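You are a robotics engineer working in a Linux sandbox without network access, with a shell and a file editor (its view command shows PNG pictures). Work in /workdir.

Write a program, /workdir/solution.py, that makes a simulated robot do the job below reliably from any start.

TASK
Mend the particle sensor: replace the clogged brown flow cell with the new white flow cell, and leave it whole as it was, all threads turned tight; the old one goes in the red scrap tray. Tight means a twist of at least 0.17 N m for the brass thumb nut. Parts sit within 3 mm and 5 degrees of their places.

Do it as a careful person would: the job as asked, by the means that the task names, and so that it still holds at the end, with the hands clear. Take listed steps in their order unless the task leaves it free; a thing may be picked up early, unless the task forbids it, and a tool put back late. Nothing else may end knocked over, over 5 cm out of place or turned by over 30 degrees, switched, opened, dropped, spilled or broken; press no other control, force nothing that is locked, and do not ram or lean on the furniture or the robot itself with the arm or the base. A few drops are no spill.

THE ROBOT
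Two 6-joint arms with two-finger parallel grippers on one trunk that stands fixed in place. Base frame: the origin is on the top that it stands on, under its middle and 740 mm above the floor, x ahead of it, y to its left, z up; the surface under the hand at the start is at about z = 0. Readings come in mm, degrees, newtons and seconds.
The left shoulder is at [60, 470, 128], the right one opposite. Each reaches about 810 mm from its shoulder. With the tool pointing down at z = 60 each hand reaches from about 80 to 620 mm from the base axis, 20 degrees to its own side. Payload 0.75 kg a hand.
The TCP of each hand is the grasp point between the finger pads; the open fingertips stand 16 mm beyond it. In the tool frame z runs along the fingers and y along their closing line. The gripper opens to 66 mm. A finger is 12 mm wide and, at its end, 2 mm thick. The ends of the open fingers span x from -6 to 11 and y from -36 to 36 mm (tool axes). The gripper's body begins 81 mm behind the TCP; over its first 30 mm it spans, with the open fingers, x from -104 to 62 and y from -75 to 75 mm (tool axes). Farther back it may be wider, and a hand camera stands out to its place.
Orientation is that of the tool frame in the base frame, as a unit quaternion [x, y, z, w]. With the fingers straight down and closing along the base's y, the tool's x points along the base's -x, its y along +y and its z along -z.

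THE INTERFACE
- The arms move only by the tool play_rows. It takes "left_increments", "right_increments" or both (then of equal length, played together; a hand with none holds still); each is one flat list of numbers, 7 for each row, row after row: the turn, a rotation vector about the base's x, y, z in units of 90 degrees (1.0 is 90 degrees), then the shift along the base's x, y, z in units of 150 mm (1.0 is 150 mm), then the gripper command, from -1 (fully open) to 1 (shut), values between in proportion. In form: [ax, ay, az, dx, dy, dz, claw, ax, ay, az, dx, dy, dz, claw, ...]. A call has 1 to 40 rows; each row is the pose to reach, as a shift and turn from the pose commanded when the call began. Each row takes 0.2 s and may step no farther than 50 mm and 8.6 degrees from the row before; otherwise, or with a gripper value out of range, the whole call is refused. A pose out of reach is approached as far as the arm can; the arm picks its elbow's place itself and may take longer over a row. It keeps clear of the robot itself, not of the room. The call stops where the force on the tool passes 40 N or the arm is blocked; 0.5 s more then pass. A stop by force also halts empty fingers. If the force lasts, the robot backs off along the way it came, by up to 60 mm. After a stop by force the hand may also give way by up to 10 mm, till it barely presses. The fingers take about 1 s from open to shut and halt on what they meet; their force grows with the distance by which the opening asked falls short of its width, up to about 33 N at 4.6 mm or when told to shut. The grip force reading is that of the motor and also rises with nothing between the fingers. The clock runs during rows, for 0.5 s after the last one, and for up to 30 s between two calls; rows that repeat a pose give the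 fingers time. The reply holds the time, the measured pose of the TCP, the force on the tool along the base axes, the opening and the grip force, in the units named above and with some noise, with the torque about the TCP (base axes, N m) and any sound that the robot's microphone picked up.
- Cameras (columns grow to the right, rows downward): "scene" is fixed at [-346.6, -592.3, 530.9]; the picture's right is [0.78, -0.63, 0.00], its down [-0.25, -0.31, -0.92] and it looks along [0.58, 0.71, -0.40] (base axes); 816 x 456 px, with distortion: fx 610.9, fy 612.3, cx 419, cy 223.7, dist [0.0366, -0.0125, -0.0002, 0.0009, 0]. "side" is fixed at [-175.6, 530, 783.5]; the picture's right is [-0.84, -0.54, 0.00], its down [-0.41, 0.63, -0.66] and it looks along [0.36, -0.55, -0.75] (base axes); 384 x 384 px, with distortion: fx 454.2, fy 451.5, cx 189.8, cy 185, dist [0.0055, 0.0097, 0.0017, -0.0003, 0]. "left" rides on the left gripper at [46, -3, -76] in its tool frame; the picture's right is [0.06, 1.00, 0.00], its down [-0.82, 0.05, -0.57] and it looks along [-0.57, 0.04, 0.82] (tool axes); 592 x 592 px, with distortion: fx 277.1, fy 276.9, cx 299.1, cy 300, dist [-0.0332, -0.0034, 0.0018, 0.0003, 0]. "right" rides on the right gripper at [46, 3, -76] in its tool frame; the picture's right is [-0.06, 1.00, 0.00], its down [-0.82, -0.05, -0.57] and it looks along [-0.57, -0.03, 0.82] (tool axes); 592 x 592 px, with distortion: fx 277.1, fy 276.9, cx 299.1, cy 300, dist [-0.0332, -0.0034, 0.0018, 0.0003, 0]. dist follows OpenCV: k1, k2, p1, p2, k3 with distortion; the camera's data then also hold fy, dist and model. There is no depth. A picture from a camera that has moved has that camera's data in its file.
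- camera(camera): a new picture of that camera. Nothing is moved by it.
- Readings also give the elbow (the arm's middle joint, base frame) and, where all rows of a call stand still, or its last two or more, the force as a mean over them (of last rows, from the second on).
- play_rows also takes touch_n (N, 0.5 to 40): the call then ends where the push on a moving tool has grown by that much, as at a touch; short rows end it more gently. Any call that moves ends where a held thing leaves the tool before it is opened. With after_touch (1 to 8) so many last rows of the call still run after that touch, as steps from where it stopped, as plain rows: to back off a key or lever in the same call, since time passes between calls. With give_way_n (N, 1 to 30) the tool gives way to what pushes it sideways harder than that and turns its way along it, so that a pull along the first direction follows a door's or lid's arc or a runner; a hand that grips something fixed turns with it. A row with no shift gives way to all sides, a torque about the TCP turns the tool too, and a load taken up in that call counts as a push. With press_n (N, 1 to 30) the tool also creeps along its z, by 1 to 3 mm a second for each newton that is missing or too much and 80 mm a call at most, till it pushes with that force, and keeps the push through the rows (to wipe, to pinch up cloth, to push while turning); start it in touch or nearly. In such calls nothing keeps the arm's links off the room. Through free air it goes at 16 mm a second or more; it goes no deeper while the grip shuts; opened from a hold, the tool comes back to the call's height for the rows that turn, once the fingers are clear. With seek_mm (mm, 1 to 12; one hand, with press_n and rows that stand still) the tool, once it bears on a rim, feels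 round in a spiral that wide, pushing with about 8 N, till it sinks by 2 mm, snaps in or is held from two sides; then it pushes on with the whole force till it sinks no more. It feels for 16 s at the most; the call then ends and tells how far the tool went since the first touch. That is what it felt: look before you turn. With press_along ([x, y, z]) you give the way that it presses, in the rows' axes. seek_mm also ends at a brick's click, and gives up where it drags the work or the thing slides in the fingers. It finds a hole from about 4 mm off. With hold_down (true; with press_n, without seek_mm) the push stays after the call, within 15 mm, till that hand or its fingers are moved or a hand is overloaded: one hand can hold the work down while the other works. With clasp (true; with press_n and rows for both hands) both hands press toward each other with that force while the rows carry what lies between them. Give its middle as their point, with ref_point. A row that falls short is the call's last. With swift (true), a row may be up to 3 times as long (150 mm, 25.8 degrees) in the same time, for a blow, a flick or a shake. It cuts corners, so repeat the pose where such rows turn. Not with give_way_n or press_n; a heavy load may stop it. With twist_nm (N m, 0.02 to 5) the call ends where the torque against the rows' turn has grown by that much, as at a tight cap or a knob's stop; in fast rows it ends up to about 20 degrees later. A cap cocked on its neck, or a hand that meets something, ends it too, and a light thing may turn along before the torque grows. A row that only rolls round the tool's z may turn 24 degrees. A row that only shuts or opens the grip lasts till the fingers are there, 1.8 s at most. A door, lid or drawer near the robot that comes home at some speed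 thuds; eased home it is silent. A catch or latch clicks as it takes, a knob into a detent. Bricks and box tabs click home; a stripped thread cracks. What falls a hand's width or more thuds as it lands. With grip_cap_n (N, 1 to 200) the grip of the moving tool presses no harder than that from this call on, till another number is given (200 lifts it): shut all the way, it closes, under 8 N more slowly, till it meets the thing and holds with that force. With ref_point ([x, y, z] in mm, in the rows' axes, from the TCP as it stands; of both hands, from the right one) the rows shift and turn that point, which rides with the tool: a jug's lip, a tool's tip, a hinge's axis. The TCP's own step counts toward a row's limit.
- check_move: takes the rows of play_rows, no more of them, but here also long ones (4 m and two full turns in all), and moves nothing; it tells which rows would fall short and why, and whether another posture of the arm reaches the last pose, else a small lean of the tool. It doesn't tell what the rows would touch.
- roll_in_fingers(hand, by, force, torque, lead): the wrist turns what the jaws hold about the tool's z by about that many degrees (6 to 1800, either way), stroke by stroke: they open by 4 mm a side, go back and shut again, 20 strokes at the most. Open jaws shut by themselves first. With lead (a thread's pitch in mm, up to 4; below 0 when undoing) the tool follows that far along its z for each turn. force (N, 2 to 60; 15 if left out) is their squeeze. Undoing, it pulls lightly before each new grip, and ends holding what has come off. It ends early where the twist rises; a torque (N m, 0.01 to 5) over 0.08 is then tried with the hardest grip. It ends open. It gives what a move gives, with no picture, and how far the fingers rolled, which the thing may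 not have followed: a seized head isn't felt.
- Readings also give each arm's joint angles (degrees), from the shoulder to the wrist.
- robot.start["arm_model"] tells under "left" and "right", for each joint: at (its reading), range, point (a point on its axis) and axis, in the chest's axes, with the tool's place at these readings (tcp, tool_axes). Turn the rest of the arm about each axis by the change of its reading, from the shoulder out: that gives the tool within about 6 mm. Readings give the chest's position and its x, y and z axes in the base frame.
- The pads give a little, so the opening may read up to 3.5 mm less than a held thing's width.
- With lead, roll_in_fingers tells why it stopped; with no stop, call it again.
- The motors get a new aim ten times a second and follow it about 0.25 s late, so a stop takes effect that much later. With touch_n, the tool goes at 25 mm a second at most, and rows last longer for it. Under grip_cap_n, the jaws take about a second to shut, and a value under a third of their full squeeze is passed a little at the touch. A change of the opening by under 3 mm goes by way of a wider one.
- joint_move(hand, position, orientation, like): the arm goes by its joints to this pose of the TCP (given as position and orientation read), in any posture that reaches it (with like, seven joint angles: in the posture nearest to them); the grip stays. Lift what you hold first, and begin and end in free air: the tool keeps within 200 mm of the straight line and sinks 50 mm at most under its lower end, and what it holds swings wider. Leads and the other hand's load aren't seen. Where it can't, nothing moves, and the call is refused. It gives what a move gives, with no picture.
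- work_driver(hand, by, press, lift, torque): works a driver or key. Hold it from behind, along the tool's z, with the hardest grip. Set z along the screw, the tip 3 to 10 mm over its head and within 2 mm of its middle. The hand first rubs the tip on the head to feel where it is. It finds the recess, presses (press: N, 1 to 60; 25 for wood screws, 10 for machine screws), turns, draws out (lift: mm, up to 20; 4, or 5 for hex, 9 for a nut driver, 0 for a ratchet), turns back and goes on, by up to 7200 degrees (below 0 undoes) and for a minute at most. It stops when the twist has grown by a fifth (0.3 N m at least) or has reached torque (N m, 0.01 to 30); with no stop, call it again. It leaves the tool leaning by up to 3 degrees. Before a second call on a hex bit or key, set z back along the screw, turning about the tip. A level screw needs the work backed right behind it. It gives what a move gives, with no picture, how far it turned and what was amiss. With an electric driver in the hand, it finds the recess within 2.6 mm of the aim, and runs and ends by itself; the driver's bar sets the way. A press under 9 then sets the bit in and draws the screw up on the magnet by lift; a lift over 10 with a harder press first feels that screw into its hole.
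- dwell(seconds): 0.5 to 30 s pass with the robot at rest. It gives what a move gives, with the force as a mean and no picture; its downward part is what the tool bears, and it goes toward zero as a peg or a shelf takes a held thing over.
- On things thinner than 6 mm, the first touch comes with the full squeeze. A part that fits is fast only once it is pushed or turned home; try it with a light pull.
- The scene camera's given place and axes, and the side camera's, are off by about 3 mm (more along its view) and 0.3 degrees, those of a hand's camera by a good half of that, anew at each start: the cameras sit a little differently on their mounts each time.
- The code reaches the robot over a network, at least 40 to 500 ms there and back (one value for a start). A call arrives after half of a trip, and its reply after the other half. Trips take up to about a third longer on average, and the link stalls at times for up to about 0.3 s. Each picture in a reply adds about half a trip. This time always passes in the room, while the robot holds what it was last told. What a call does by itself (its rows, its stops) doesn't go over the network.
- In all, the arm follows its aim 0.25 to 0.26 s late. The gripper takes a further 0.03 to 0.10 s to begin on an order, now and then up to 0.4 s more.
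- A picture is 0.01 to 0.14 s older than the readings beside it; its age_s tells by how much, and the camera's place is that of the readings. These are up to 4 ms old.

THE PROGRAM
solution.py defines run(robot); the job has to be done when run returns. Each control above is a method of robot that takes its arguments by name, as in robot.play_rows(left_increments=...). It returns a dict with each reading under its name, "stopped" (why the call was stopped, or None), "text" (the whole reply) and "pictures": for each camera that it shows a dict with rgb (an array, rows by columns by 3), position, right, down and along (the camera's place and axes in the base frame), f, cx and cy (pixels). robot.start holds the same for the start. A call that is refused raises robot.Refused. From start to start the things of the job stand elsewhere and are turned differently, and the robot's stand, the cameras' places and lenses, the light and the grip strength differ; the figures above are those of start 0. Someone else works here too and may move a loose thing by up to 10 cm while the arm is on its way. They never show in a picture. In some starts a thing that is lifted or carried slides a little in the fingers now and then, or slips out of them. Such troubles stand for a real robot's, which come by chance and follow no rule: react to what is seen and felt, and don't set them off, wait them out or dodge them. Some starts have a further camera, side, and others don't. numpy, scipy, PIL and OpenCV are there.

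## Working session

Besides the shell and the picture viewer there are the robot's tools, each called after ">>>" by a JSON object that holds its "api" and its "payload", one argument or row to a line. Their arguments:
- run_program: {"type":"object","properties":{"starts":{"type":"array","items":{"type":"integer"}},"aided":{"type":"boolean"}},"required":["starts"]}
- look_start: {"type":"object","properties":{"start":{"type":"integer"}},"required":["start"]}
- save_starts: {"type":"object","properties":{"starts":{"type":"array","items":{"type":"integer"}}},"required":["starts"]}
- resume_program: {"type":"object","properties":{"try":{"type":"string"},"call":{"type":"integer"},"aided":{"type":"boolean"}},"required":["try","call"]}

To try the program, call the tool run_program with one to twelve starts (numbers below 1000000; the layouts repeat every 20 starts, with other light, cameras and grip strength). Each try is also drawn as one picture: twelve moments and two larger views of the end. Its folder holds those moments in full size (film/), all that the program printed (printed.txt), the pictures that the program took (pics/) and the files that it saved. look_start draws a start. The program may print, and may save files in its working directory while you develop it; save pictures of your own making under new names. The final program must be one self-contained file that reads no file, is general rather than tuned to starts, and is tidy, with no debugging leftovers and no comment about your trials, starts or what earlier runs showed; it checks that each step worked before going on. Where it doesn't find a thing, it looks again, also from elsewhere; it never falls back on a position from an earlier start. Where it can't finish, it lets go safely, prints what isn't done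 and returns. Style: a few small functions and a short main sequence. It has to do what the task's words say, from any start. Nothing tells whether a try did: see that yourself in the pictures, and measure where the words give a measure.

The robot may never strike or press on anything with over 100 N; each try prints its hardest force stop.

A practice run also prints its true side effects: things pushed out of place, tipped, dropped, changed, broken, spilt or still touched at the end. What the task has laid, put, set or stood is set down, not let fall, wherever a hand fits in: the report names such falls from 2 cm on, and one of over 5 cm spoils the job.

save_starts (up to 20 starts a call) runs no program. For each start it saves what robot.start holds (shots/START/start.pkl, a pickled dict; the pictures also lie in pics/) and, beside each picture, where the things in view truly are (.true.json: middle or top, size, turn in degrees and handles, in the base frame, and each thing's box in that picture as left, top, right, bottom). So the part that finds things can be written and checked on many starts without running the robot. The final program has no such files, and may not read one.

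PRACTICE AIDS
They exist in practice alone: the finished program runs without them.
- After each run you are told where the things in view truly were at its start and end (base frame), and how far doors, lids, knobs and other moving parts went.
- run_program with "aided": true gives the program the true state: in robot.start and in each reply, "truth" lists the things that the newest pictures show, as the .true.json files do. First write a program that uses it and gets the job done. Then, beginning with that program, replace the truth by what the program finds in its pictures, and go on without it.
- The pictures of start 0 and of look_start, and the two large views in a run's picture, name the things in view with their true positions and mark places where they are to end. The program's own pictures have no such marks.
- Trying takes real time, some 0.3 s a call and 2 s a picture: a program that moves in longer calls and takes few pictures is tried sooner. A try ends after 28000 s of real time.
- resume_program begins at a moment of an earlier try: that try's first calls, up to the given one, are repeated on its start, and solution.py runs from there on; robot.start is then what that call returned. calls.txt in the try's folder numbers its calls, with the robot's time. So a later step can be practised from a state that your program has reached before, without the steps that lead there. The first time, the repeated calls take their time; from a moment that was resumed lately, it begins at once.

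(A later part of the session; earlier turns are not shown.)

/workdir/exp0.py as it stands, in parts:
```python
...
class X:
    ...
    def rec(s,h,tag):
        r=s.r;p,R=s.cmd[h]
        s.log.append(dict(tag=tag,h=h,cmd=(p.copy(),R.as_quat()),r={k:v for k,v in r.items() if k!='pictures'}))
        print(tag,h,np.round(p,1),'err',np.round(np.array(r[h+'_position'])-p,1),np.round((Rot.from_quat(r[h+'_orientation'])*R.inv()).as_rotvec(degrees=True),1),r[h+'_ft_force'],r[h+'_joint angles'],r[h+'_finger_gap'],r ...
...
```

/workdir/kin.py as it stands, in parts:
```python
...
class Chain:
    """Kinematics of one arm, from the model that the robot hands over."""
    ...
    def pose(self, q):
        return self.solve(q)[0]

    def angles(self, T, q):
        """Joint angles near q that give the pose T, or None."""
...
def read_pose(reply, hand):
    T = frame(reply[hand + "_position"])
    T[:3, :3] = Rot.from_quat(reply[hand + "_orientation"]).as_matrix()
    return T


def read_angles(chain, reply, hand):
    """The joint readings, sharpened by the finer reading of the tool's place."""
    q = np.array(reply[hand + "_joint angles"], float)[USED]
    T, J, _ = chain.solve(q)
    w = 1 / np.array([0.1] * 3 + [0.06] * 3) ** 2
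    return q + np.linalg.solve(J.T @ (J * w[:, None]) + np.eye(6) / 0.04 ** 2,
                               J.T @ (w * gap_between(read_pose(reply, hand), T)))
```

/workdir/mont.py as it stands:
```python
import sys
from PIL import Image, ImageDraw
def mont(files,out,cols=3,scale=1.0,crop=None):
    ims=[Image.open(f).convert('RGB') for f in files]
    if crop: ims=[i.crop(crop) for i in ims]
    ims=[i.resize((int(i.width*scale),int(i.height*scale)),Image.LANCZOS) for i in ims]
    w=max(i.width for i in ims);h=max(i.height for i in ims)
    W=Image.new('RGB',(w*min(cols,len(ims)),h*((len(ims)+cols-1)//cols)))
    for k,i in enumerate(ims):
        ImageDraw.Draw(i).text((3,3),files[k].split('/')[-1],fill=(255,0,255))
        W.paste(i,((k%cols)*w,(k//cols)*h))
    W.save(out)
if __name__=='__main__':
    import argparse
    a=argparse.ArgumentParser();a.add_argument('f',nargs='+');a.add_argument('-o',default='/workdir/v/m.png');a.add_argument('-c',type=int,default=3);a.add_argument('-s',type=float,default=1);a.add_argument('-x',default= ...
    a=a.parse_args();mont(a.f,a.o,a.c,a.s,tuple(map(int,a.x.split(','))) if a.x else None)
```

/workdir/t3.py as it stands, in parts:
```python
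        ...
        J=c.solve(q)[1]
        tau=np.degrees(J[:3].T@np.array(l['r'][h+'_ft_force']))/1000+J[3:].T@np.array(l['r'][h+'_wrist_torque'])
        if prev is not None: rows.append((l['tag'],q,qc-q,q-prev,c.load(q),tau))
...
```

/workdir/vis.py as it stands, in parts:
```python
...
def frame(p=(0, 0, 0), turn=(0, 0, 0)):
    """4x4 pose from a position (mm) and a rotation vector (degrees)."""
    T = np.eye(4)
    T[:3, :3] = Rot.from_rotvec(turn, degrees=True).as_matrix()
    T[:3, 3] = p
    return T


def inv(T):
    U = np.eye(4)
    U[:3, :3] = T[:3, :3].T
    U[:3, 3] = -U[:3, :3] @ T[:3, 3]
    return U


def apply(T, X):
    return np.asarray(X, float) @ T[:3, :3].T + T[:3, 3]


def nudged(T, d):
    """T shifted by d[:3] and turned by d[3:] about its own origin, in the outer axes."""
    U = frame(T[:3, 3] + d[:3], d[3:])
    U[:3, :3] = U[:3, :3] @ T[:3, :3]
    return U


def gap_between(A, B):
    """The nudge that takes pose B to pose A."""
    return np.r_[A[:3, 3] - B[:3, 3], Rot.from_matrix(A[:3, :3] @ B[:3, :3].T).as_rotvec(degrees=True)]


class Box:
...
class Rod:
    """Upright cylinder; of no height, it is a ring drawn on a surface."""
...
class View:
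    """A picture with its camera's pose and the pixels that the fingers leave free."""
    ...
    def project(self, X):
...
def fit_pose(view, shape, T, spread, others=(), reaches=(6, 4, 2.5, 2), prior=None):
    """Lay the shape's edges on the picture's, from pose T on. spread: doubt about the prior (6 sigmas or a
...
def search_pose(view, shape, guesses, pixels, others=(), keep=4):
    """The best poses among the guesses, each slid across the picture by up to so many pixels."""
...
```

```bash
cd /workdir; cat > arm.py <<'EOF'
from kin import *
from scipy.optimize import least_squares

OPEN = 66.0
FINGER = np.array([(6.6, 0, 18.6), (6.6, 2, 18.9), (19.6, 19.75, -36), (30, 19.75, -50.8), (30, 80, -50.8),
                   (-23.5, 80, -66.7), (-23.5, 9, -66.7), (-31, 8, -51), (-3.5, 0, 18.5)])


def downward(p, yaw=0.0, lean=(0, 0, 0)):
    """Tool pose with the fingers down; at yaw 0 they close along y and the camera faces x."""
    return frame(p, lean) @ frame(turn=(0, 0, yaw)) @ frame(turn=(0, 180, 0))


class Arm:
    """One arm, steered by true poses in the sensor's frame."""

    DOUBT = np.r_[[2.5] * 6, 0.1, 0.3, 0.1, [1.7] * 3, [0.25] * 3, 60, 60, 0.5, 0.05, 0.05, 1.0]

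    def __init__(self, robot, hand):
        start = robot.start
        self.robot, self.hand = robot, hand
        self.chain = Chain(start["arm_model"][hand], np.array(start["chest position"]))
        self.mount = inv(read_pose(start, hand)) @ View(start["pictures"][hand]).T
        self.usual = np.zeros(21)
        self.errors = self.usual.copy()
        self.sightings, self.lag, self.opening = [], np.zeros(6), OPEN
        self.take(start)
        self.aim = self.chain.pose(self.q)

    def take(self, reply):
        self.reply = reply
        self.q = read_angles(self.chain, reply, self.hand)
        self.gap = reply[self.hand + "_finger_gap"]
        return reply

    def bend(self, q, errors):
        d = errors[:6].copy()
        d[[1, 2, 4]] += errors[6:9] * self.chain.load(q)[[1, 2, 4]]
        return d

    def tool(self, q=None, errors=None):
        """Where the tool truly is at these joint readings."""
        q, errors = self.q if q is None else q, self.errors if errors is None else errors
        return inv(frame(errors[15:18], errors[18:])) @ self.chain.pose(q + self.bend(q, errors))

    def eye(self, errors=None):
        """The camera's pose in the tool's frame."""
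        return nudged(self.mount, (self.errors if errors is None else errors)[9:15])

    def readings_for(self, T, q):
        true = self.chain.angles(frame(self.errors[15:18], self.errors[18:]) @ T, q + self.bend(q, self.errors))
        return None if true is None else true - self.bend(true - self.errors[:6], self.errors)

    def calibrate(self):
        def misses(errors):
            out = [(errors - self.usual) / self.DOUBT]
            for q, camera, weight in self.sightings:
                out.append(weight @ gap_between(camera @ inv(self.eye(errors)), self.tool(q, errors)))
            return np.concatenate(out)
        self.errors = least_squares(misses, self.errors, loss="soft_l1", f_scale=2, x_scale=self.DOUBT,
                                    max_nfev=12).x

    def sighted(self, view, T, cov):
        """Learn from a picture in which the sensor seemed to lie at T."""
        view.T = inv(T) @ view.T
        lever = np.eye(6)
        lever[:3, 3:] = -np.radians(np.cross(np.eye(3), (view.T @ inv(self.eye()))[:3, 3]))
        cov = lever @ cov @ lever.T + np.diag([0.3] * 3 + [0.07] * 3) ** 2
        self.sightings.append((self.q, view.T, np.linalg.inv(np.linalg.cholesky(cov))))
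        self.calibrate()

    def look(self):
        view = View(self.robot.camera(camera=self.hand)["pictures"][self.hand])
        view.tool = self.tool()
        view.T = view.tool @ self.eye()
        for side in (-1, 1):
            corners = (FINGER + [0, self.gap / 2, 0]) * [1, side, 1]
            outline = np.vstack([np.linspace(a, b, 8) for a, b in zip(corners, np.roll(corners, -1, 0))])
            uv = np.rint(view.project(apply(view.tool, outline))).astype(np.int32)
            cv2.fillPoly(view.free, [uv], 0)
            cv2.polylines(view.free, [uv], True, 0, 9)
        return view

    def friction(self, q):
        """Middle and half width of the band by which each joint trails its command."""
        load = np.abs(self.chain.load(q))
        return (np.array([0, -0.17 * load[1], -0.5, 0, 0, 0]) + self.lag,
                np.array([0.2, 0.12 * load[1], 0.4, 0.2, 0.22, 0.2]))

    def play(self, aims, openings=None, **options):
        openings = [self.opening] * len(aims) if openings is None else openings
        for first in range(0, len(aims), 40):
            rows = []
            for T, opening in zip(aims[first:first + 40], openings[first:]):
                d = gap_between(T, self.aim)
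                rows += [*d[3:] / 90, *d[:3] / 150, np.clip(1 - 2 * opening / OPEN, -1, 1)]
            self.take(self.robot.play_rows(**{self.hand + "_increments": [float(r) for r in rows]}, **options))
            self.aim, self.opening = T, opening
            if self.reply["stopped"]:
                self.aim = self.chain.pose(self.q + self.friction(self.q)[0])
                return False
        return True

    def path(self, goal, step):
        """Joint readings along the straight way to a pose, eased at both ends."""
        here = self.tool()
        d = gap_between(goal, here)
        n = int(np.ceil(1.57 * max(np.linalg.norm(d[:3]) / step, np.linalg.norm(d[3:]) / min(7, step), 0.1)))
        out = [self.q]
        for t in (1 - np.cos(np.linspace(0, np.pi, n + 1)[1:])) / 2:
            out.append(self.readings_for(nudged(here, t * d), out[-1]))
            if out[-1] is None:
                return None
        return out[1:]

    def follow(self, path, free=True, **options):
        at, way, aims, before = self.q, np.zeros(6), [], self.q
        for q in path:
            moves = np.abs(q - at) > 0.02
            way, at = np.where(moves, np.sign(q - at), way), np.where(moves, q, at)
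            middle, band = self.friction(q)
            sent = at + middle + way * band
            aims.append(self.chain.pose(sent))
        done = self.play(aims + aims[-1:], **options)
        if done and free:
            self.lag += np.where(way != 0, at - self.q, 0)
        return done

    def go(self, goal, step=30.0, within=None, **options):
        path = self.path(goal, step)
        self.follow(path, **options)
        for _ in range(6 if within else 0):
            if np.abs(gap_between(goal, self.tool()) * [1, 1, 1, 2, 2, 2]).max() < within:
                break
            self.follow(path[-1:])

    def jump(self, goal):
        q = self.readings_for(goal, self.q)
        self.aim = self.chain.pose(q + self.friction(q)[0] - self.lag)
        self.take(self.robot.joint_move(hand=self.hand, position=self.aim[:3, 3].tolist(),
                                        orientation=Rot.from_matrix(self.aim[:3, :3]).as_quat().tolist(),
                                        like=np.insert(q, 2, 0).tolist()))
        self.lag[:] = 0

    def grip(self, opening, **options):
        self.play([self.aim] * 2, [opening] * 2, **options)
EOF
cat > xp.py <<'EOF'
"""development helpers"""
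from arm import *
import pickle, os, time
np.set_printoptions(precision=2,suppress=True,linewidth=200)
CLOSED=[Box((-54,54),(-119,119),(0,8)),Box((-31.75,31.75),(-95.6,95.6),(8,30.1)),Box((-27.8,27.8),(-90,90),(30.1,88))]
NUTS=[Rod(0,s*74.1,11.6,(88,102.7),0.1) for s in (-1,1)]+[Rod(0,s*74.1,3.5,(102.7,102.7),0.5) for s in (-1,1)]
class Count:
    def __init__(s,robot,n=0): s.r=robot; s.n=n; s.start=robot.start; s.Refused=robot.Refused
    def __getattr__(s,k):
        f=getattr(s.r,k)
        def g(**a):
            s.n+=1; return f(**a)
        return g
VIEWS=[]
def rep(a,tag,goal=None):
    r=a.reply;h=a.hand
    print(a.robot.n,tag,h,'t',r['clock'],'at',a.tool()[:3,3],'' if goal is None else gap_between(a.tool(),goal),'F',r[h+'_ft_force'],r[h+'_wrist_torque'],'gap',a.gap,r[h+'_gripper_force'],'lag',a.lag,r['stopped'] or '')
def go(a,T,tag='go',**k):
    a.go(T,**k); rep(a,tag,T)
def look(a,tag=''):
    v=a.look(); v.tag=tag; v.hand=a.hand; v.q=a.q; v.gap=a.gap; v.n=a.robot.n; VIEWS.append(v); return v
def fixed(robot,c='scene'):
    v=View(robot.camera(camera=c)['pictures'][c]); v.tag=c; v.hand=c; v.n=robot.n; VIEWS.append(v); return v
def sight(a,S,search=False,tag='sight'):
    v=look(a,tag); I=np.eye(4)
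    G=search_pose(v,S,[nudged(I,np.array([0,0,dz,0,0,t])) for dz in (-15,-7,0,7,15) for t in (-4,-2,0,2,4)],40) if search else [I]
    T,sh,cov=max((fit_pose(v,S,T,[30,30,30,8,8,8],reaches=(5,3,2,2,2)) for T in G),key=lambda r:r[1])
    print('   sight',a.hand,round(sh,2),gap_between(inv(T)@v.tool,v.tool),np.sqrt(np.diag(cov)))
    if sh>.7: a.sighted(v,T,cov)
    return v
def save(arms,name='state'):
    n=arms[0].robot.n
    pickle.dump((n,[{k:v for k,v in a.__dict__.items() if k not in('robot','reply')} for a in arms]),open(f'{name}.pkl','wb'))
    for v in VIEWS: v.__dict__.pop('maps',None)
    pickle.dump(VIEWS,open('views.pkl','wb'))
    print('SAVED',name,'after call',n)
def load(robot,f):
    n,ds=pickle.load(open(f,'rb')); robot=Count(robot,n); arms=[]
    for d in ds:
        a=Arm.__new__(Arm); a.__dict__.update(d); a.robot=robot; a.reply=robot.start; arms.append(a)
    return robot,arms
EOF
cat > solution.py <<'EOF'
import sys; sys.path.insert(0,'/workdir')
from xp import *
def run(robot):
    robot=Count(robot)
    L,R=arms=[Arm(robot,h) for h in ('left','right')]
    for a in arms:
        a.usual[15]=195; a.usual[7]=0.25; a.errors=a.usual.copy()
    L.jump(downward([30,330,290])); rep(L,'jump')
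    for a,sg in ((R,-1),(L,1)):
        a.jump(downward([-20,0,220])); rep(a,'jump')
        sight(a,CLOSED+NUTS,True)
        for p,y in [([0,0,170],-sg*60),([0,0,170],0),([0,0,170],sg*60),([-30,sg*120,190],0),([0,sg*74,150],0)]:
            go(a,downward(p,y),within=.4); sight(a,CLOSED+NUTS)
        print(a.errors)
        if sg<0: go(a,downward([20,-300,250]))
    go(L,downward([20,300,250]))
    go(R,downward([0,-74,150]),within=.4); sight(R,CLOSED+NUTS)
    go(R,downward([0,-74,120]),within=.4,step=8); sight(R,CLOSED+NUTS)
    R.grip(36); look(R)
    go(R,downward([0,-74,108]),within=.4,step=5); sight(R,CLOSED+NUTS)
    fixed(robot)
    save(arms)
EOF
```

```text
(no output)
```

>>> {"api": "run_program", "payload": {
  "starts": [0],
  "aided": true
}}

```text
start 0: the program ran to its end; ended at 144 s after 98 calls; force stops 0; side effects: none; picture: runs/004_start0/film.png
truly, at the start (base frame, mm): white flow cell middle [189.0, -207.0, 31.0], turned 20.0 degrees; blue sensor hood middle [195.0, 0.0, 59.0], turned -90.0 degrees; brass thumb nut middle [195.0, 74.0, 95.0], turned -90.0 degrees; brass thumb nut middle [195.0, -74.0, 95.0], turned -90.0 degrees; scrap top [139.0, 231.0, 4.0], turned -64.0 degrees; sensor leaflet middle [392.0, -135.0, 133.0], turned -92.0 degrees; red scrap tray middle [139.0, 231.0, 14.0], turned -64.0 degrees; sealed swab carton middle [555.0, 450.0, 28.0], turned -85.0 degrees
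truly, at the end (base frame, mm): white flow cell middle [189.0, -207.0, 31.0], turned 20.0 degrees; blue sensor hood middle [195.0, 0.0, 59.0], turned -90.0 degrees; brass thumb nut middle [195.0, 74.0, 95.0], turned -90.0 degrees; brass thumb nut middle [195.0, -74.0, 95.0], turned -90.0 degrees; scrap top [139.0, 231.0, 4.0], turned -64.0 degrees; sensor leaflet middle [392.0, -135.0, 133.0], turned -92.0 degrees; red scrap tray middle [139.0, 231.0, 14.0], turned -64.0 degrees; sealed swab carton middle [555.0, 450.0, 28.0], turned -85.0 degrees
06]
53 go left t 79.0 at [  0.68   0.45 169.23] [ 0.68  0.45 -0.77  0.07 -0.02  0.36] F [1.3, -6.9, 1.8] [0.15, -0.04, 0.01] gap 66.0 0.1 lag [ 0.04 -0.11  0.01  0.22 -0.14 -0.1 ] 
   sight left 0.95 [ 2.37  2.98 -1.61 -0.46  0.1  -0.16] [0.06 0.11 0.2  0.08 0.06 0.05]
61 go left t 90.5 at [ -0.83   0.81 169.77] [-0.83  0.81 -0.23 -0.08 -0.05  0.06] F [2.4, -9.8, 2.1] [0.18, 0.06, -0.01] gap 66.0 0.1 lag [ 0.04  0.06 -0.09  0.18 -0.01  0.1 ] 
   sight left 0.96 [-0.99 -1.46  1.44  0.06 -0.22 -0.01] [0.06 0.1  0.16 0.11 0.07 0.03]
63 go left t 95.5 at [ -0.32   0.01 170.03] [-0.32  0.01  0.03 -0.12  0.18 -0.06] F [1.2, -2.5, -0.6] [-0.02, -0.08, -0.01] gap 66.0 0.0 lag [ 0.09  0.14 -0.2  -0.03  0.1   0.2 ] 
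   sight left 0.96 [-0.85  0.39  1.51  0.14 -0.24 -0.01] [0.07 0.11 0.21 0.08 0.06 0.05]
71 go left t 107.2 at [-29.89 119.87 190.25] [ 0.11 -0.13  0.25 -0.1  -0.05  0.11] F [-0.9, 2.6, -1.0] [-0.1, -0.05, 0.01] gap 66.0 0.0 lag [-0.04  0.01  0.07  0.08  0.16 -0.05] 
   sight left 0.89 [-0.63 -0.03 -0.65 -0.04  0.2  -0.02] [0.12 0.14 0.31 0.11 0.1  0.07]
79 go left t 117.0 at [  0.73  74.55 149.52] [ 0.73  0.55 -0.48  0.05 -0.35 -0.07] F [2.9, -6.8, 1.1] [0.13, 0.11, 0.01] gap 66.0 0.0 lag [ 0.02 -0.15  0.23  0.14 -0.06 -0.02] 
   sight left 0.99 [-0.07  0.1  -0.19 -0.03 -0.05  0.03] [0.05 0.08 0.19 0.07 0.07 0.03]
[  0.02  -0.33  -0.87  -0.01   1.92  -0.29   0.01   0.34  -0.01   2.36   1.75   0.63   0.15  -0.13  -0.03 186.9    1.09   0.05   0.01  -0.     0.02]
81 go left t 121.7 at [ 19.7  299.15 250.32] [-0.3  -0.85  0.32 -0.12  0.27 -0.12] F [2.3, -3.4, 1.7] [-0.1, -0.16, 0.0] gap 66.0 0.1 lag [ 0.07 -0.29  0.4  -0.17 -0.17  0.13] 
88 go right t 132.1 at [ -0.54 -74.34 150.23] [-0.54 -0.34  0.23  0.09  0.37  0.03] F [2.2, 7.0, 0.9] [-0.09, -0.01, 0.0] gap 66.0 0.0 lag [ 0.08  0.06 -0.1  -0.17  0.11  0.05] 
   sight right 0.94 [-0.3  -0.17 -0.36  0.14 -0.06  0.01] [0.05 0.08 0.21 0.07 0.07 0.03]
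92 go right t 137.4 at [ -0.37 -73.63 120.36] [-0.37  0.37  0.36  0.09  0.15  0.08] F [-0.3, 0.9, -0.1] [-0.13, -0.07, -0.03] gap 66.0 0.0 lag [ 0.11 -0.01  0.39 -0.2  -0.23  0.1 ] 
   sight right 0.94 [-0.2  -0.39 -0.09  0.16 -0.11  0.06] [0.04 0.1  0.23 0.07 0.06 0.03]
96 go right t 142.4 at [  0.24 -74.26 107.7 ] [ 0.24 -0.26 -0.3   0.11  0.05 -0.03] F [1.1, 1.0, 2.1] [-0.09, 0.07, -0.01] gap 36.0 0.0 lag [ 0.2   0.05  0.25 -0.29 -0.05  0.18] 
   sight right 0.92 [-0.33 -0.1   0.02  0.13 -0.09  0.01] [0.04 0.1  0.23 0.07 0.06 0.03]
SAVED state after call 98
```

```bash
cd /workdir; cat runs/004_start0/printed.txt | head -40; ls runs/004_start0/pics | tail -12; tail -5 runs/004_start0/calls.txt | cut -c1-300; python3 mont.py $(ls runs/004_start0/pics/*.png | tail -4) -c 2
```

```text
1 jump left t 1.7 at [ 32.14 327.69 291.23]  F [2.1, -2.2, 3.6] [-0.03, -0.05, 0.05] gap 66.0 0.0 lag [0. 0. 0. 0. 0. 0.] 
2 jump right t 3.1 at [-22.54  -2.07 224.33]  F [-2.0, -6.5, -2.8] [-0.14, 0.03, 0.03] gap 66.0 0.1 lag [0. 0. 0. 0. 0. 0.] 
   sight right 0.9 [-0.1  -4.38  9.42  0.95  2.85 -0.87] [0.12 0.15 0.33 0.17 0.12 0.07]
10 go right t 15.2 at [ -0.94   0.9  170.77] [-0.94  0.9   0.77  0.24 -0.24  0.29] F [-0.2, -2.3, -0.8] [0.1, -0.07, -0.07] gap 66.0 0.0 lag [-0.19  0.03  0.08  0.25  0.3  -0.06] 
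   sight right 0.93 [-1.14  3.25 -0.95 -1.41 -0.25  0.15] [0.08 0.11 0.22 0.11 0.07 0.06]
18 go right t 26.7 at [ -0.72  -2.3  169.58] [-0.72 -2.3  -0.42 -0.73  0.28 -0.13] F [0.1, 2.5, -1.2] [0.16, 0.04, -0.02] gap 66.0 0.1 lag [-0.02  0.02 -0.1  -0.1  -0.56  0.04] 
   sight right 0.9 [-1.28 -1.41  0.56  0.46 -0.3  -0.04] [0.07 0.1  0.16 0.12 0.07 0.04]
26 go right t 38.3 at [ -0.31  -3.04 168.56] [-0.31 -3.04 -1.44 -0.81  0.28 -0.17] F [2.2, 8.1, 1.2] [-0.11, -0.07, 0.03] gap 66.0 0.1 lag [-0.04  0.15 -0.32 -0.03 -0.07 -0.08] 
   sight right 0.99 [ 3.15  1.26 -1.01 -0.47  1.13 -0.05] [0.06 0.11 0.17 0.09 0.05 0.04]
34 go right t 50.2 at [ -29.06 -120.45  187.91] [ 0.94 -0.45 -2.09 -0.07 -0.45 -0.11] F [1.6, 3.8, 1.1] [-0.04, 0.02, 0.0] gap 66.0 0.1 lag [-0.01 -0.13 -0.13  0.16  0.27  0.06] 
   sight right 0.89 [ 1.72 -1.48  0.38  0.43  0.06  0.06] [0.12 0.19 0.37 0.12 0.1  0.07]
42 go right t 60.0 at [  1.7  -75.28 150.21] [ 1.7  -1.28  0.21 -0.17  0.05  0.11] F [0.1, 1.7, -0.5] [0.1, -0.1, 0.02] gap 66.0 0.1 lag [ 0.03  0.03  0.2   0.01 -0.19  0.24] 
   sight right 0.9 [-0.43 -0.57 -0.4   0.3  -0.13  0.  ] [0.05 0.08 0.21 0.07 0.07 0.03]
[ -0.98  -2.03  -0.01   3.     1.07   0.31   0.15   0.29  -0.     0.67  -0.06  -0.28  -0.1   -0.02   0.   191.15  -1.9    0.    -0.    -0.01   0.15]
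44 go right t 65.0 at [  21.13 -299.84  248.04] [ 1.13  0.16 -1.96 -0.44  0.11 -0.12] F [1.6, 3.5, 1.6] [0.11, -0.11, 0.03] gap 66.0 0.0 lag [ 0.02 -0.37  0.14  0.25 -0.12  0.13] 
45 jump left t 66.9 at [-20.2    3.13 225.13]  F [-1.4, 7.7, -3.0] [0.12, -0.02, -0.01] gap 66.0 0.0 lag [0. 0. 0. 0. 0. 0.] 
   sight left 0.92 [ 4.76  5.74  4.38  1.05  0.2  -0.23] [0.11 0.14 0.29 0.16 0.11 0.06]
53 go left t 79.0 at [  0.68   0.45 169.23] [ 0.68  0.45 -0.77  0.07 -0.02  0.36] F [1.3, -6.9, 1.8] [0.15, -0.04, 0.01] gap 66.0 0.1 lag [ 0.04 -0.11  0.01  0.22 -0.14 -0.1 ] 
   sight left 0.95 [ 2.37  2.98 -1.61 -0.46  0.1  -0.16] [0.06 0.11 0.2  0.08 0.06 0.05]
61 go left t 90.5 at [ -0.83   0.81 169.77] [-0.83  0.81 -0.23 -0.08 -0.05  0.06] F [2.4, -9.8, 2.1] [0.18, 0.06, -0.01] gap 66.0 0.1 lag [ 0.04  0.06 -0.09  0.18 -0.01  0.1 ] 
   sight left 0.96 [-0.99 -1.46  1.44  0.06 -0.22 -0.01] [0.06 0.1  0.16 0.11 0.07 0.03]
63 go left t 95.5 at [ -0.32   0.01 170.03] [-0.32  0.01  0.03 -0.12  0.18 -0.06] F [1.2, -2.5, -0.6] [-0.02, -0.08, -0.01] gap 66.0 0.0 lag [ 0.09  0.14 -0.2  -0.03  0.1   0.2 ] 
   sight left 0.96 [-0.85  0.39  1.51  0.14 -0.24 -0.01] [0.07 0.11 0.21 0.08 0.06 0.05]
71 go left t 107.2 at [-29.89 119.87 190.25] [ 0.11 -0.13  0.25 -0.1  -0.05  0.11] F [-0.9, 2.6, -1.0] [-0.1, -0.05, 0.01] gap 66.0 0.0 lag [-0.04  0.01  0.07  0.08  0.16 -0.05] 
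   sight left 0.89 [-0.63 -0.03 -0.65 -0.04  0.2  -0.02] [0.12 0.14 0.31 0.11 0.1  0.07]
79 go left t 117.0 at [  0.73  74.55 149.52] [ 0.73  0.55 -0.48  0.05 -0.35 -0.07] F [2.9, -6.8, 1.1] [0.13, 0.11, 0.01] gap 66.0 0.0 lag [ 0.02 -0.15  0.23  0.14 -0.06 -0.02] 
   sight left 0.99 [-0.07  0.1  -0.19 -0.03 -0.05  0.03] [0.05 0.08 0.19 0.07 0.07 0.03]
[  0.02  -0.33  -0.87  -0.01   1.92  -0.29   0.01   0.34  -0.01   2.36   1.75   0.63   0.15  -0.13  -0.03 186.9    1.09   0.05   0.01  -0.     0.02]
81 go left t 121.7 at [ 19.7  299.15 250.32] [-0.3  -0.85  0.32 -0.12  0.27 -0.12] F [2.3, -3.4, 1.7] [-0.1, -0.16, 0.0] gap 66.0 0.1 lag [ 0.07 -0.29  0.4  -0.17 -0.17  0.13] 
88 go right t 132.1 at [ -0.54 -74.34 150.23] [-0.54 -0.34  0.23  0.09  0.37  0.03] F [2.2, 7.0, 0.9] [-0.09, -0.01, 0.0] gap 66.0 0.0 lag [ 0.08  0.06 -0.1  -0.17  0.11  0.05] 
   sight right 0.94 [-0.3  -0.17 -0.36  0.14 -0.06  0.01] [0.05 0.08 0.21 0.07 0.07 0.03]
92 go right t 137.4 at [ -0.37 -73.63 120.36] [-0.37  0.37  0.36  0.09  0.15  0.08] F [-0.3, 0.9, -0.1] [-0.13, -0.07, -0.03] gap 66.0 0.0 lag [ 0.11 -0.01  0.39 -0.2  -0.23  0.1 ] 
   sight right 0.94 [-0.2  -0.39 -0.09  0.16 -0.11  0.06] [0.04 0.1  0.23 0.07 0.06 0.03]
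96 go right t 142.4 at [  0.24 -74.26 107.7 ] [ 0.24 -0.26 -0.3   0.11  0.05 -0.03] F [1.1, 1.0, 2.1] [-0.09, 0.07, -0.01] gap 36.0 0.0 lag [ 0.2   0.05  0.25 -0.29 -0.05  0.18] 
   sight right 0.92 [-0.33 -0.1   0.02  0.13 -0.09  0.01] [0.04 0.1  0.23 0.07 0.06 0.03]
SAVED state after call 98
099_left.json
099_left.png
110_right.json
110_right.png
115_right.json
115_right.png
117_right.json
117_right.png
119_right.json
119_right.png
120_scene.json
120_scene.png
94 140.3 s play_rows
95 140.5 s camera
96 142.4 s play_rows
97 142.6 s camera
98 144.3 s camera
```

View /workdir/v/m.png

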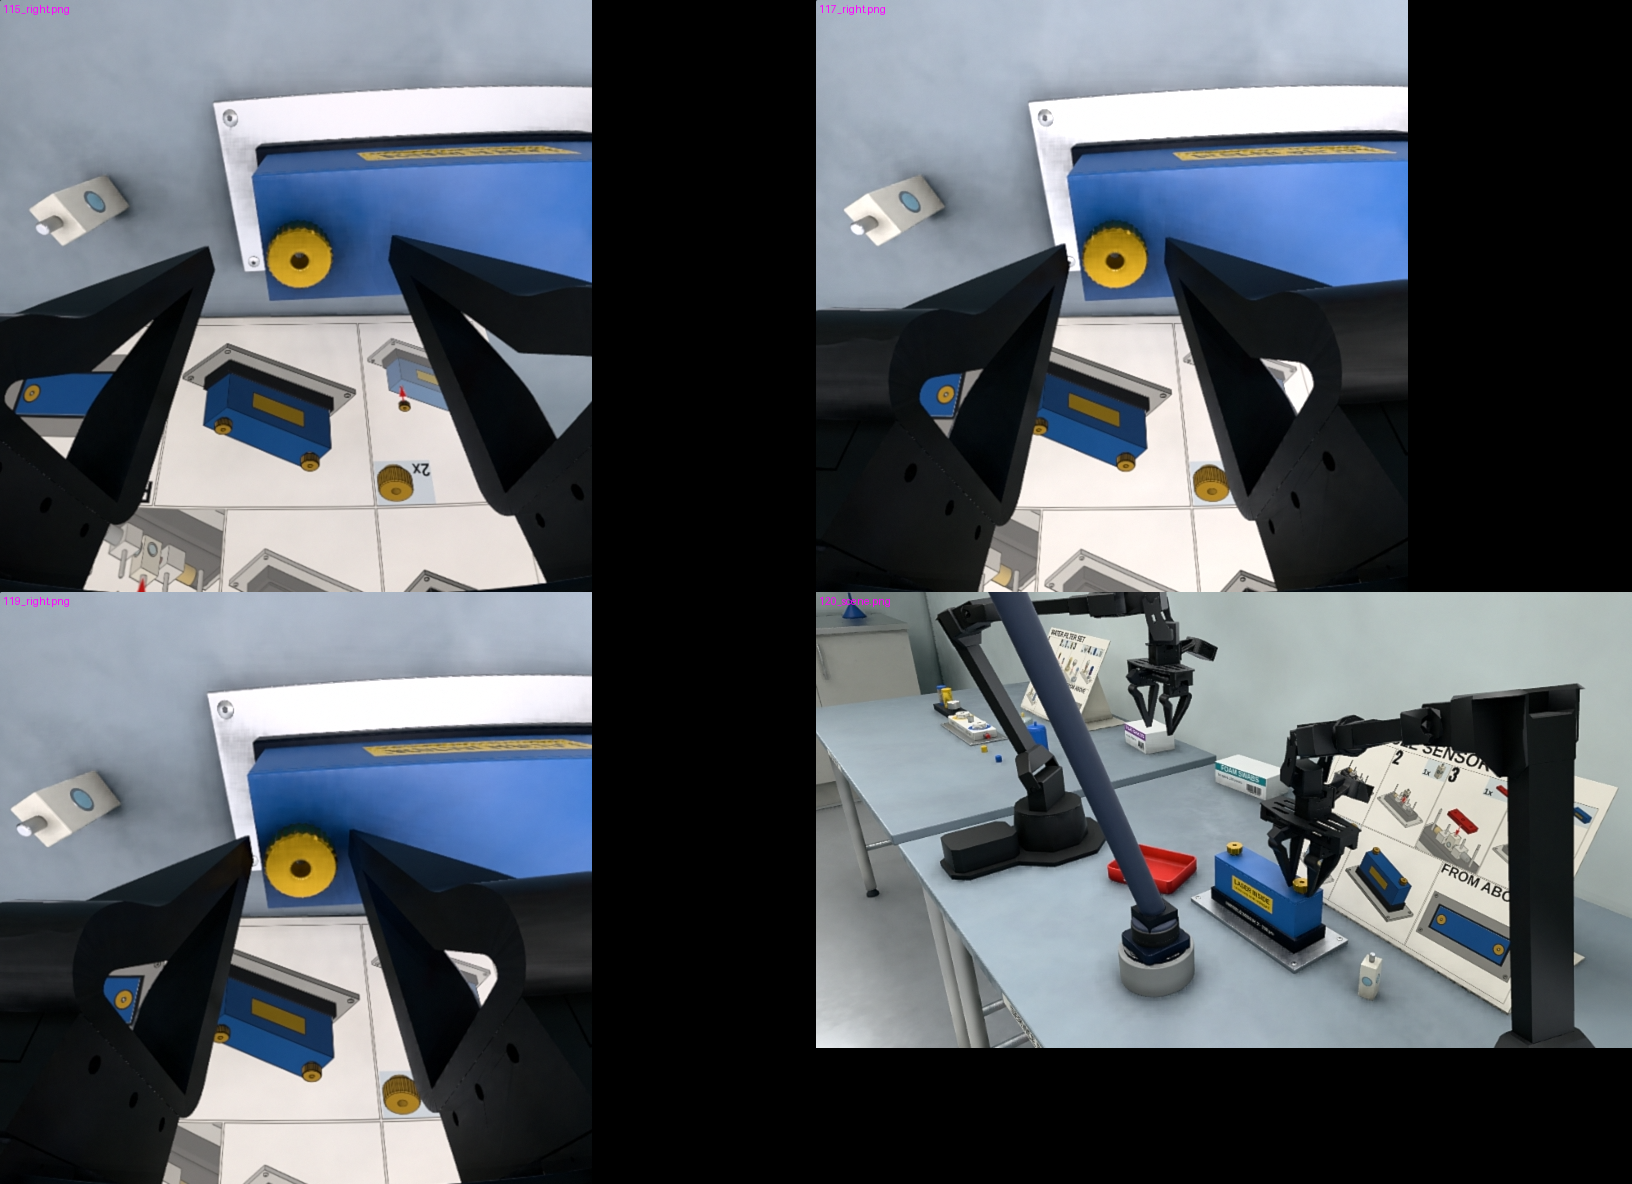

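```bash
cd /workdir; cat > solution.py <<'EOF'
import sys; sys.path.insert(0,'/workdir')
from xp import *
def run(robot):
    robot,arms=load(robot,'/workdir/runs/004_start0/state.pkl'); L,R=arms
    go(R,downward([0,-40,150]))
    R.jump(downward([0,-40,150]))
    a=R; c=a.chain; q0=a.q.copy(); base=q0+a.friction(q0)[0]; band=a.friction(q0)[1]
    log=[]
    def send(ds,tag):
        a.play([c.pose(base+np.array(d)*band) for d in ds]); log.append((tag,np.array(ds[-1])*band,a.q-q0,a.reply['clock']))
        print(tag,np.round(ds[-1],2),'dq',a.q-q0,'e/band',(base+np.array(ds[-1])*band-a.q-a.friction(q0)[0])/band)
    print('band',band,q0)
    for d in list(np.arange(0,2.1,.25))+list(np.arange(1.75,-2.1,-.25))+list(np.arange(-1.75,2.1,.25)): send([d],'ramp')
    for d in [-2,2,-1.5,1.5,-1.2,1.2,0,3,-3,0]: send([d],'jump'); send([d],'hold'); 
    for start in (3,-3):
      for amps in ([2,-1.8,1.6,-1.4,1.2,-1,.8,-.6,0],[2,2,-1.7,-1.7,1.4,1.4,-1.1,-1.1,.8,.8,0],[1.5,-1.5]*4+[0],[3,-3,2.5,-2.5,2,-2,1.5,-1.5,1,-1,0]):
        send([start]*2,'off'); send(amps,'dither')
    for k in range(3):
        send([2],'creep'); a.take(robot.dwell(seconds=4)); print('dwell',a.q-q0)
    pickle.dump(log,open('log.pkl','wb'))
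EOF
```

```text
(no output)
```

>>> {"api": "resume_program", "payload": {
  "try": "004_start0",
  "call": 98,
  "aided": true
}}

```text
start 0: the program crashed; ended at 198 s after 60 calls; force stops 0; side effects: none; picture: runs/005_start0/film.png
truly, at the start (base frame, mm): white flow cell middle [189.0, -207.0, 31.0], turned 20.0 degrees; blue sensor hood middle [195.0, 0.0, 59.0], turned -90.0 degrees; brass thumb nut middle [195.0, 74.0, 95.0], turned -90.0 degrees; brass thumb nut middle [195.0, -74.0, 95.0], turned -90.0 degrees; scrap top [139.0, 231.0, 4.0], turned -64.0 degrees; sensor leaflet middle [392.0, -135.0, 133.0], turned -92.0 degrees; red scrap tray middle [139.0, 231.0, 14.0], turned -64.0 degrees; sealed swab carton middle [555.0, 450.0, 28.0], turned -85.0 degrees
truly, at the end (base frame, mm): white flow cell middle [189.0, -207.0, 31.0], turned 20.0 degrees; blue sensor hood middle [195.0, 0.0, 59.0], turned -90.0 degrees; brass thumb nut middle [195.0, 74.0, 95.0], turned -90.0 degrees; brass thumb nut middle [195.0, -74.0, 95.0], turned -90.0 degrees; scrap top [139.0, 231.0, 4.0], turned -64.0 degrees; sensor leaflet middle [392.0, -135.0, 133.0], turned -92.0 degrees; red scrap tray middle [139.0, 231.0, 14.0], turned -64.0 degrees; sealed swab carton middle [555.0, 450.0, 28.0], turned -85.0 degrees
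nd [-0.83  1.01  0.45  1.47  2.08 -0.12]
hold 2 dq [0.59 0.78 0.61 0.13 0.2  0.43] e/band [-0.97  0.94  0.48  1.35  1.1  -0.14]
jump -1.5 dq [ 0.09 -0.5   0.03 -0.13 -0.28  0.07] e/band [-1.97 -0.82 -1.58 -0.87 -0.22 -1.83]
hold -1.5 dq [ 0.1  -0.68  0.03 -0.2  -0.4   0.07] e/band [-1.98 -0.56 -1.58 -0.52  0.34 -1.86]
jump 1.5 dq [ 0.31 -0.17  1.03  0.23 -0.31  0.23] e/band [-0.05  1.73 -1.08  0.35  2.93  0.33]
hold 1.5 dq [ 0.36  0.01  1.04  0.22 -0.29  0.32] e/band [-0.3   1.49 -1.1   0.4   2.82 -0.1 ]
jump -1.2 dq [ 0.17 -0.11  0.14 -0.13 -0.27  0.2 ] e/band [-2.05 -1.04 -1.55 -0.57  0.03 -2.2 ]
hold -1.2 dq [ 0.16 -0.36  0.13 -0.18 -0.58  0.13] e/band [-2.01 -0.71 -1.53 -0.3   1.42 -1.85]
jump 1.2 dq [ 0.26 -0.05  0.41  0.01 -0.11  0.22] e/band [-0.12  1.27  0.17  1.14  1.7   0.08]
hold 1.2 dq [ 0.28 -0.01  0.43  0.02 -0.09  0.23] e/band [-0.18  1.21  0.12  1.11  1.61  0.06]
jump 0 dq [ 0.29 -0.03  0.5   0.01 -0.09  0.23] e/band [-1.47  0.04 -1.24 -0.07  0.39 -1.16]
hold 0 dq [ 0.28 -0.04  0.31  0.02  0.02  0.23] e/band [-1.41  0.05 -0.77 -0.1  -0.08 -1.13]
jump 3 dq [0.63 1.12 1.23 0.18 0.32 0.41] e/band [-0.17  1.47 -0.06  2.11  1.52  0.95]
hold 3 dq [0.64 1.15 1.43 0.21 0.29 0.52] e/band [-0.22  1.42 -0.57  1.96  1.67  0.41]
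Traceback (most recent call last):
  File "solution.py", line 14, in run
    for d in [-2,2,-1.5,1.5,-1.2,1.2,0,3,-3,0]: send([d],'jump'); send([d],'hold');
                                                ~~~~^^^^^^^^^^^^
  File "solution.py", line 10, in send
    a.play([c.pose(base+np.array(d)*band) for d in ds]); log.append((tag,np.array(ds[-1])*band,a.q-q0,a.reply['clock']))
    ~~~~~~^^^^^^^^^^^^^^^^^^^^^^^^^^^^^^^^^^^^^^^^^^^^^
  File "/workdir/arm.py", line 97, in play
    self.take(self.robot.play_rows(**{self.hand + "_increments": [float(r) for r in rows]}, **options))
              ~~~~~~~~~~~~~~~~~~~~^^^^^^^^^^^^^^^^^^^^^^^^^^^^^^^^^^^^^^^^^^^^^^^^^^^^^^^^^^^^^^^^^^^^
  File "/workdir/xp.py", line 12, in g
    s.n+=1; return f(**a)
                   ~^^^^^
Refused: row 1 steps farther than a row can; nothing moved
```

```bash
cd /workdir; cat runs/005_start0/printed.txt | head -50
```

```text
99 go right t 143.4 at [ -1.99 -40.44 148.11] [-1.99 -0.44 -1.89 -0.39 -0.6   0.41] F [-1.8, -5.2, -0.6] [0.13, -0.07, 0.01] gap 36.2 0.1 lag [-0.34  0.05 -0.12  0.41  0.12 -0.05] 
band [0.2  0.73 0.4  0.2  0.22 0.2 ] [74.23 19.58 79.18 -3.3  80.71 72.78]
ramp 0.0 dq [-0.07  0.02 -0.06  0.11  0.01 -0.16] e/band [ 0.33 -0.02  0.14 -0.55 -0.04  0.82]
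ramp 0.25 dq [-0.07  0.02 -0.06  0.11  0.01 -0.16] e/band [ 0.58  0.23  0.39 -0.3   0.21  1.07]
ramp 0.5 dq [-0.08  0.01  0.13  0.1  -0.09 -0.16] e/band [0.88 0.49 0.17 0.02 0.89 1.32]
ramp 0.75 dq [-0.09  0.01  0.29  0.2  -0.   -0.17] e/band [ 1.19  0.74  0.02 -0.27  0.77  1.61]
ramp 1.0 dq [ 0.03 -0.    0.28  0.19  0.18  0.  ] e/band [0.84 1.   0.3  0.05 0.2  0.99]
ramp 1.25 dq [0.05 0.04 0.49 0.19 0.06 0.01] e/band [0.99 1.19 0.02 0.3  1.   1.19]
ramp 1.5 dq [0.09 0.39 0.55 0.28 0.31 0.09] e/band [1.07 0.97 0.12 0.1  0.07 1.06]
ramp 1.75 dq [0.19 0.53 0.53 0.27 0.28 0.19] e/band [0.79 1.02 0.41 0.39 0.46 0.79]
ramp 2.0 dq [0.19 0.92 0.54 0.29 0.53 0.23] e/band [ 1.05  0.74  0.64  0.53 -0.41  0.87]
ramp 1.75 dq [0.19 0.92 0.55 0.41 0.51 0.22] e/band [ 0.79  0.49  0.37 -0.29 -0.58  0.64]
ramp 1.5 dq [0.2  0.92 0.55 0.32 0.22 0.3 ] e/band [ 0.48  0.23  0.14 -0.09  0.51 -0.  ]
ramp 1.25 dq [0.22 0.92 0.56 0.29 0.23 0.31] e/band [ 0.16 -0.01 -0.14 -0.22  0.22 -0.28]
ramp 1.0 dq [0.23 0.91 0.56 0.3  0.23 0.31] e/band [-0.14 -0.24 -0.39 -0.49 -0.06 -0.54]
ramp 0.75 dq [0.21 0.9  0.55 0.09 0.22 0.32] e/band [-0.32 -0.48 -0.64  0.3  -0.26 -0.83]
ramp 0.5 dq [0.24 0.87 0.21 0.1  0.39 0.25] e/band [-0.7  -0.69 -0.02  0.01 -1.27 -0.75]
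ramp 0.25 dq [0.23 0.86 0.24 0.1  0.09 0.21] e/band [-0.88 -0.92 -0.35 -0.24 -0.14 -0.81]
ramp 0.0 dq [0.12 0.78 0.2  0.1  0.05 0.11] e/band [-0.59 -1.07 -0.5  -0.52 -0.25 -0.54]
ramp -0.25 dq [0.12 0.73 0.19 0.11 0.06 0.11] e/band [-0.83 -1.25 -0.71 -0.81 -0.5  -0.79]
ramp -0.5 dq [ 0.03  0.37  0.01 -0.01  0.02  0.01] e/band [-0.67 -1.01 -0.53 -0.45 -0.57 -0.57]
ramp -0.75 dq [-0.07  0.33 -0.33 -0.01  0.07 -0.06] e/band [-0.38 -1.2   0.08 -0.68 -1.08 -0.47]
ramp -1.0 dq [-0.14  0.1  -0.33 -0.07  0.03 -0.14] e/band [-0.31 -1.14 -0.17 -0.65 -1.15 -0.28]
ramp -1.25 dq [-0.13 -0.28 -0.41 -0.19 -0.32 -0.17] e/band [-0.59 -0.87 -0.23 -0.29  0.21 -0.38]
ramp -1.5 dq [-0.16 -0.3  -0.58 -0.19 -0.28 -0.18] e/band [-0.69 -1.09 -0.05 -0.53 -0.24 -0.58]
ramp -1.75 dq [-0.2  -0.5  -0.59 -0.18 -0.32 -0.2 ] e/band [-0.77 -1.06 -0.29 -0.84 -0.31 -0.77]
ramp -2.0 dq [-0.41 -0.6  -0.62 -0.22 -0.32 -0.4 ] e/band [ 0.04 -1.18 -0.45 -0.9  -0.56  0.  ]
ramp -1.75 dq [-0.42 -0.68 -0.58 -0.21 -0.63 -0.4 ] e/band [ 0.35 -0.82 -0.3  -0.68  1.14  0.25]
ramp -1.5 dq [-0.43 -0.71 -0.59 -0.2  -0.48 -0.48] e/band [ 0.66 -0.52 -0.02 -0.52  0.68  0.89]
ramp -1.25 dq [-0.43 -0.72 -0.58 -0.21 -0.47 -0.41] e/band [ 0.9  -0.26  0.2  -0.21  0.89  0.78]
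ramp -1.0 dq [-0.41 -0.79 -0.49 -0.21 -0.39 -0.4 ] e/band [1.07 0.08 0.21 0.05 0.78 1.01]
ramp -0.75 dq [-0.41 -0.8  -0.47 -0.2  -0.38 -0.37] e/band [1.32 0.34 0.43 0.24 0.98 1.09]
ramp -0.5 dq [-0.42 -0.78 -0.45 -0.1  -0.3  -0.37] e/band [ 1.59  0.57  0.63 -0.02  0.86  1.37]
ramp -0.25 dq [-0.26 -0.76 -0.26 -0.1  -0.3  -0.08] e/band [1.03 0.79 0.41 0.25 1.12 0.14]
ramp 0.0 dq [-0.1  -0.63 -0.11 -0.16  0.19  0.  ] e/band [ 0.52  0.86  0.28  0.78 -0.84 -0.01]
ramp 0.25 dq [-0.09 -0.51 -0.12 -0.08 -0.01  0.  ] e/band [0.72 0.94 0.56 0.67 0.29 0.23]
ramp 0.5 dq [-0.09 -0.51  0.23 -0.08 -0.29  0.01] e/band [ 0.97  1.2  -0.07  0.9   1.8   0.45]
ramp 0.75 dq [ 0.01 -0.32  0.3  -0.09 -0.1   0.11] e/band [ 0.7   1.19 -0.01  1.18  1.18  0.19]
ramp 1.0 dq [-0.   -0.07  0.34  0.21 -0.11  0.2 ] e/band [ 1.    1.1   0.15 -0.05  1.51 -0.02]
ramp 1.25 dq [0.09 0.13 0.28 0.23 0.1  0.3 ] e/band [ 0.81  1.08  0.54  0.1   0.8  -0.23]
ramp 1.5 dq [0.17 0.31 0.42 0.26 0.2  0.39] e/band [ 0.64  1.07  0.46  0.18  0.59 -0.46]
ramp 1.75 dq [0.28 0.4  0.79 0.28 0.06 0.5 ] e/band [ 0.34  1.2  -0.22  0.34  1.46 -0.75]
ramp 2.0 dq [0.28 0.78 0.84 0.31 0.33 0.53] e/band [ 0.6   0.93 -0.09  0.47  0.51 -0.67]
jump -2 dq [-0.14 -0.72 -0.17 -0.39 -0.31 -0.17] e/band [-1.28 -1.   -1.58 -0.06 -0.59 -1.15]
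hold -2 dq [-0.15 -0.76 -0.26 -0.41 -0.29 -0.17] e/band [-1.25 -0.95 -1.35  0.07 -0.67 -1.14]
jump 2 dq [ 0.57  0.72  0.62  0.11 -0.02  0.42] e/band [-0.83  1.01  0.45  1.47  2.08 -0.12]
hold 2 dq [0.59 0.78 0.61 0.13 0.2  0.43] e/band [-0.97  0.94  0.48  1.35  1.1  -0.14]
jump -1.5 dq [ 0.09 -0.5   0.03 -0.13 -0.28  0.07] e/band [-1.97 -0.82 -1.58 -0.87 -0.22 -1.83]
hold -1.5 dq [ 0.1  -0.68  0.03 -0.2  -0.4   0.07] e/band [-1.98 -0.56 -1.58 -0.52  0.34 -1.86]
jump 1.5 dq [ 0.31 -0.17  1.03  0.23 -0.31  0.23] e/band [-0.05  1.73 -1.08  0.35  2.93  0.33]
```

```bash
cd /workdir; cat > solution.py <<'EOF'
import sys; sys.path.insert(0,'/workdir')
from xp import *
def run(robot):
    robot,arms=load(robot,'/workdir/runs/004_start0/state.pkl'); L,R=arms
    go(R,downward([0,-40,150]))
    R.jump(downward([0,-40,150]))
    a=R; c=a.chain; q0=a.q.copy(); base=q0+a.friction(q0)[0]; band=a.friction(q0)[1]
    def show(t): r=a.reply; print(t,a.q-q0,r['right_joint angles'],r['right_position'],r['right_orientation'],r['right_ft_force'],r['right_wrist_torque'],r['clock'])
    for k in range(8): a.take(robot.dwell(seconds=.7)); show('dwell')
    for k in range(12): a.play([a.aim]); show('zero')
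    for k in range(4): a.play([a.aim]*10); show('zero10')
    A=a.aim.copy()
    for k in range(10):
        a.play([nudged(A,np.array([8.123,8.234,8.345,0,0,0]))]*3); show('up')
        a.play([A]*3); show('back')
    for k in range(8):
        a.play([nudged(A,np.array([8.123,8.234,8.345,0,0,0]))]*3+[A]*3); show('both')
    print(a.reply['text'])
EOF
```

```text
(no output)
```

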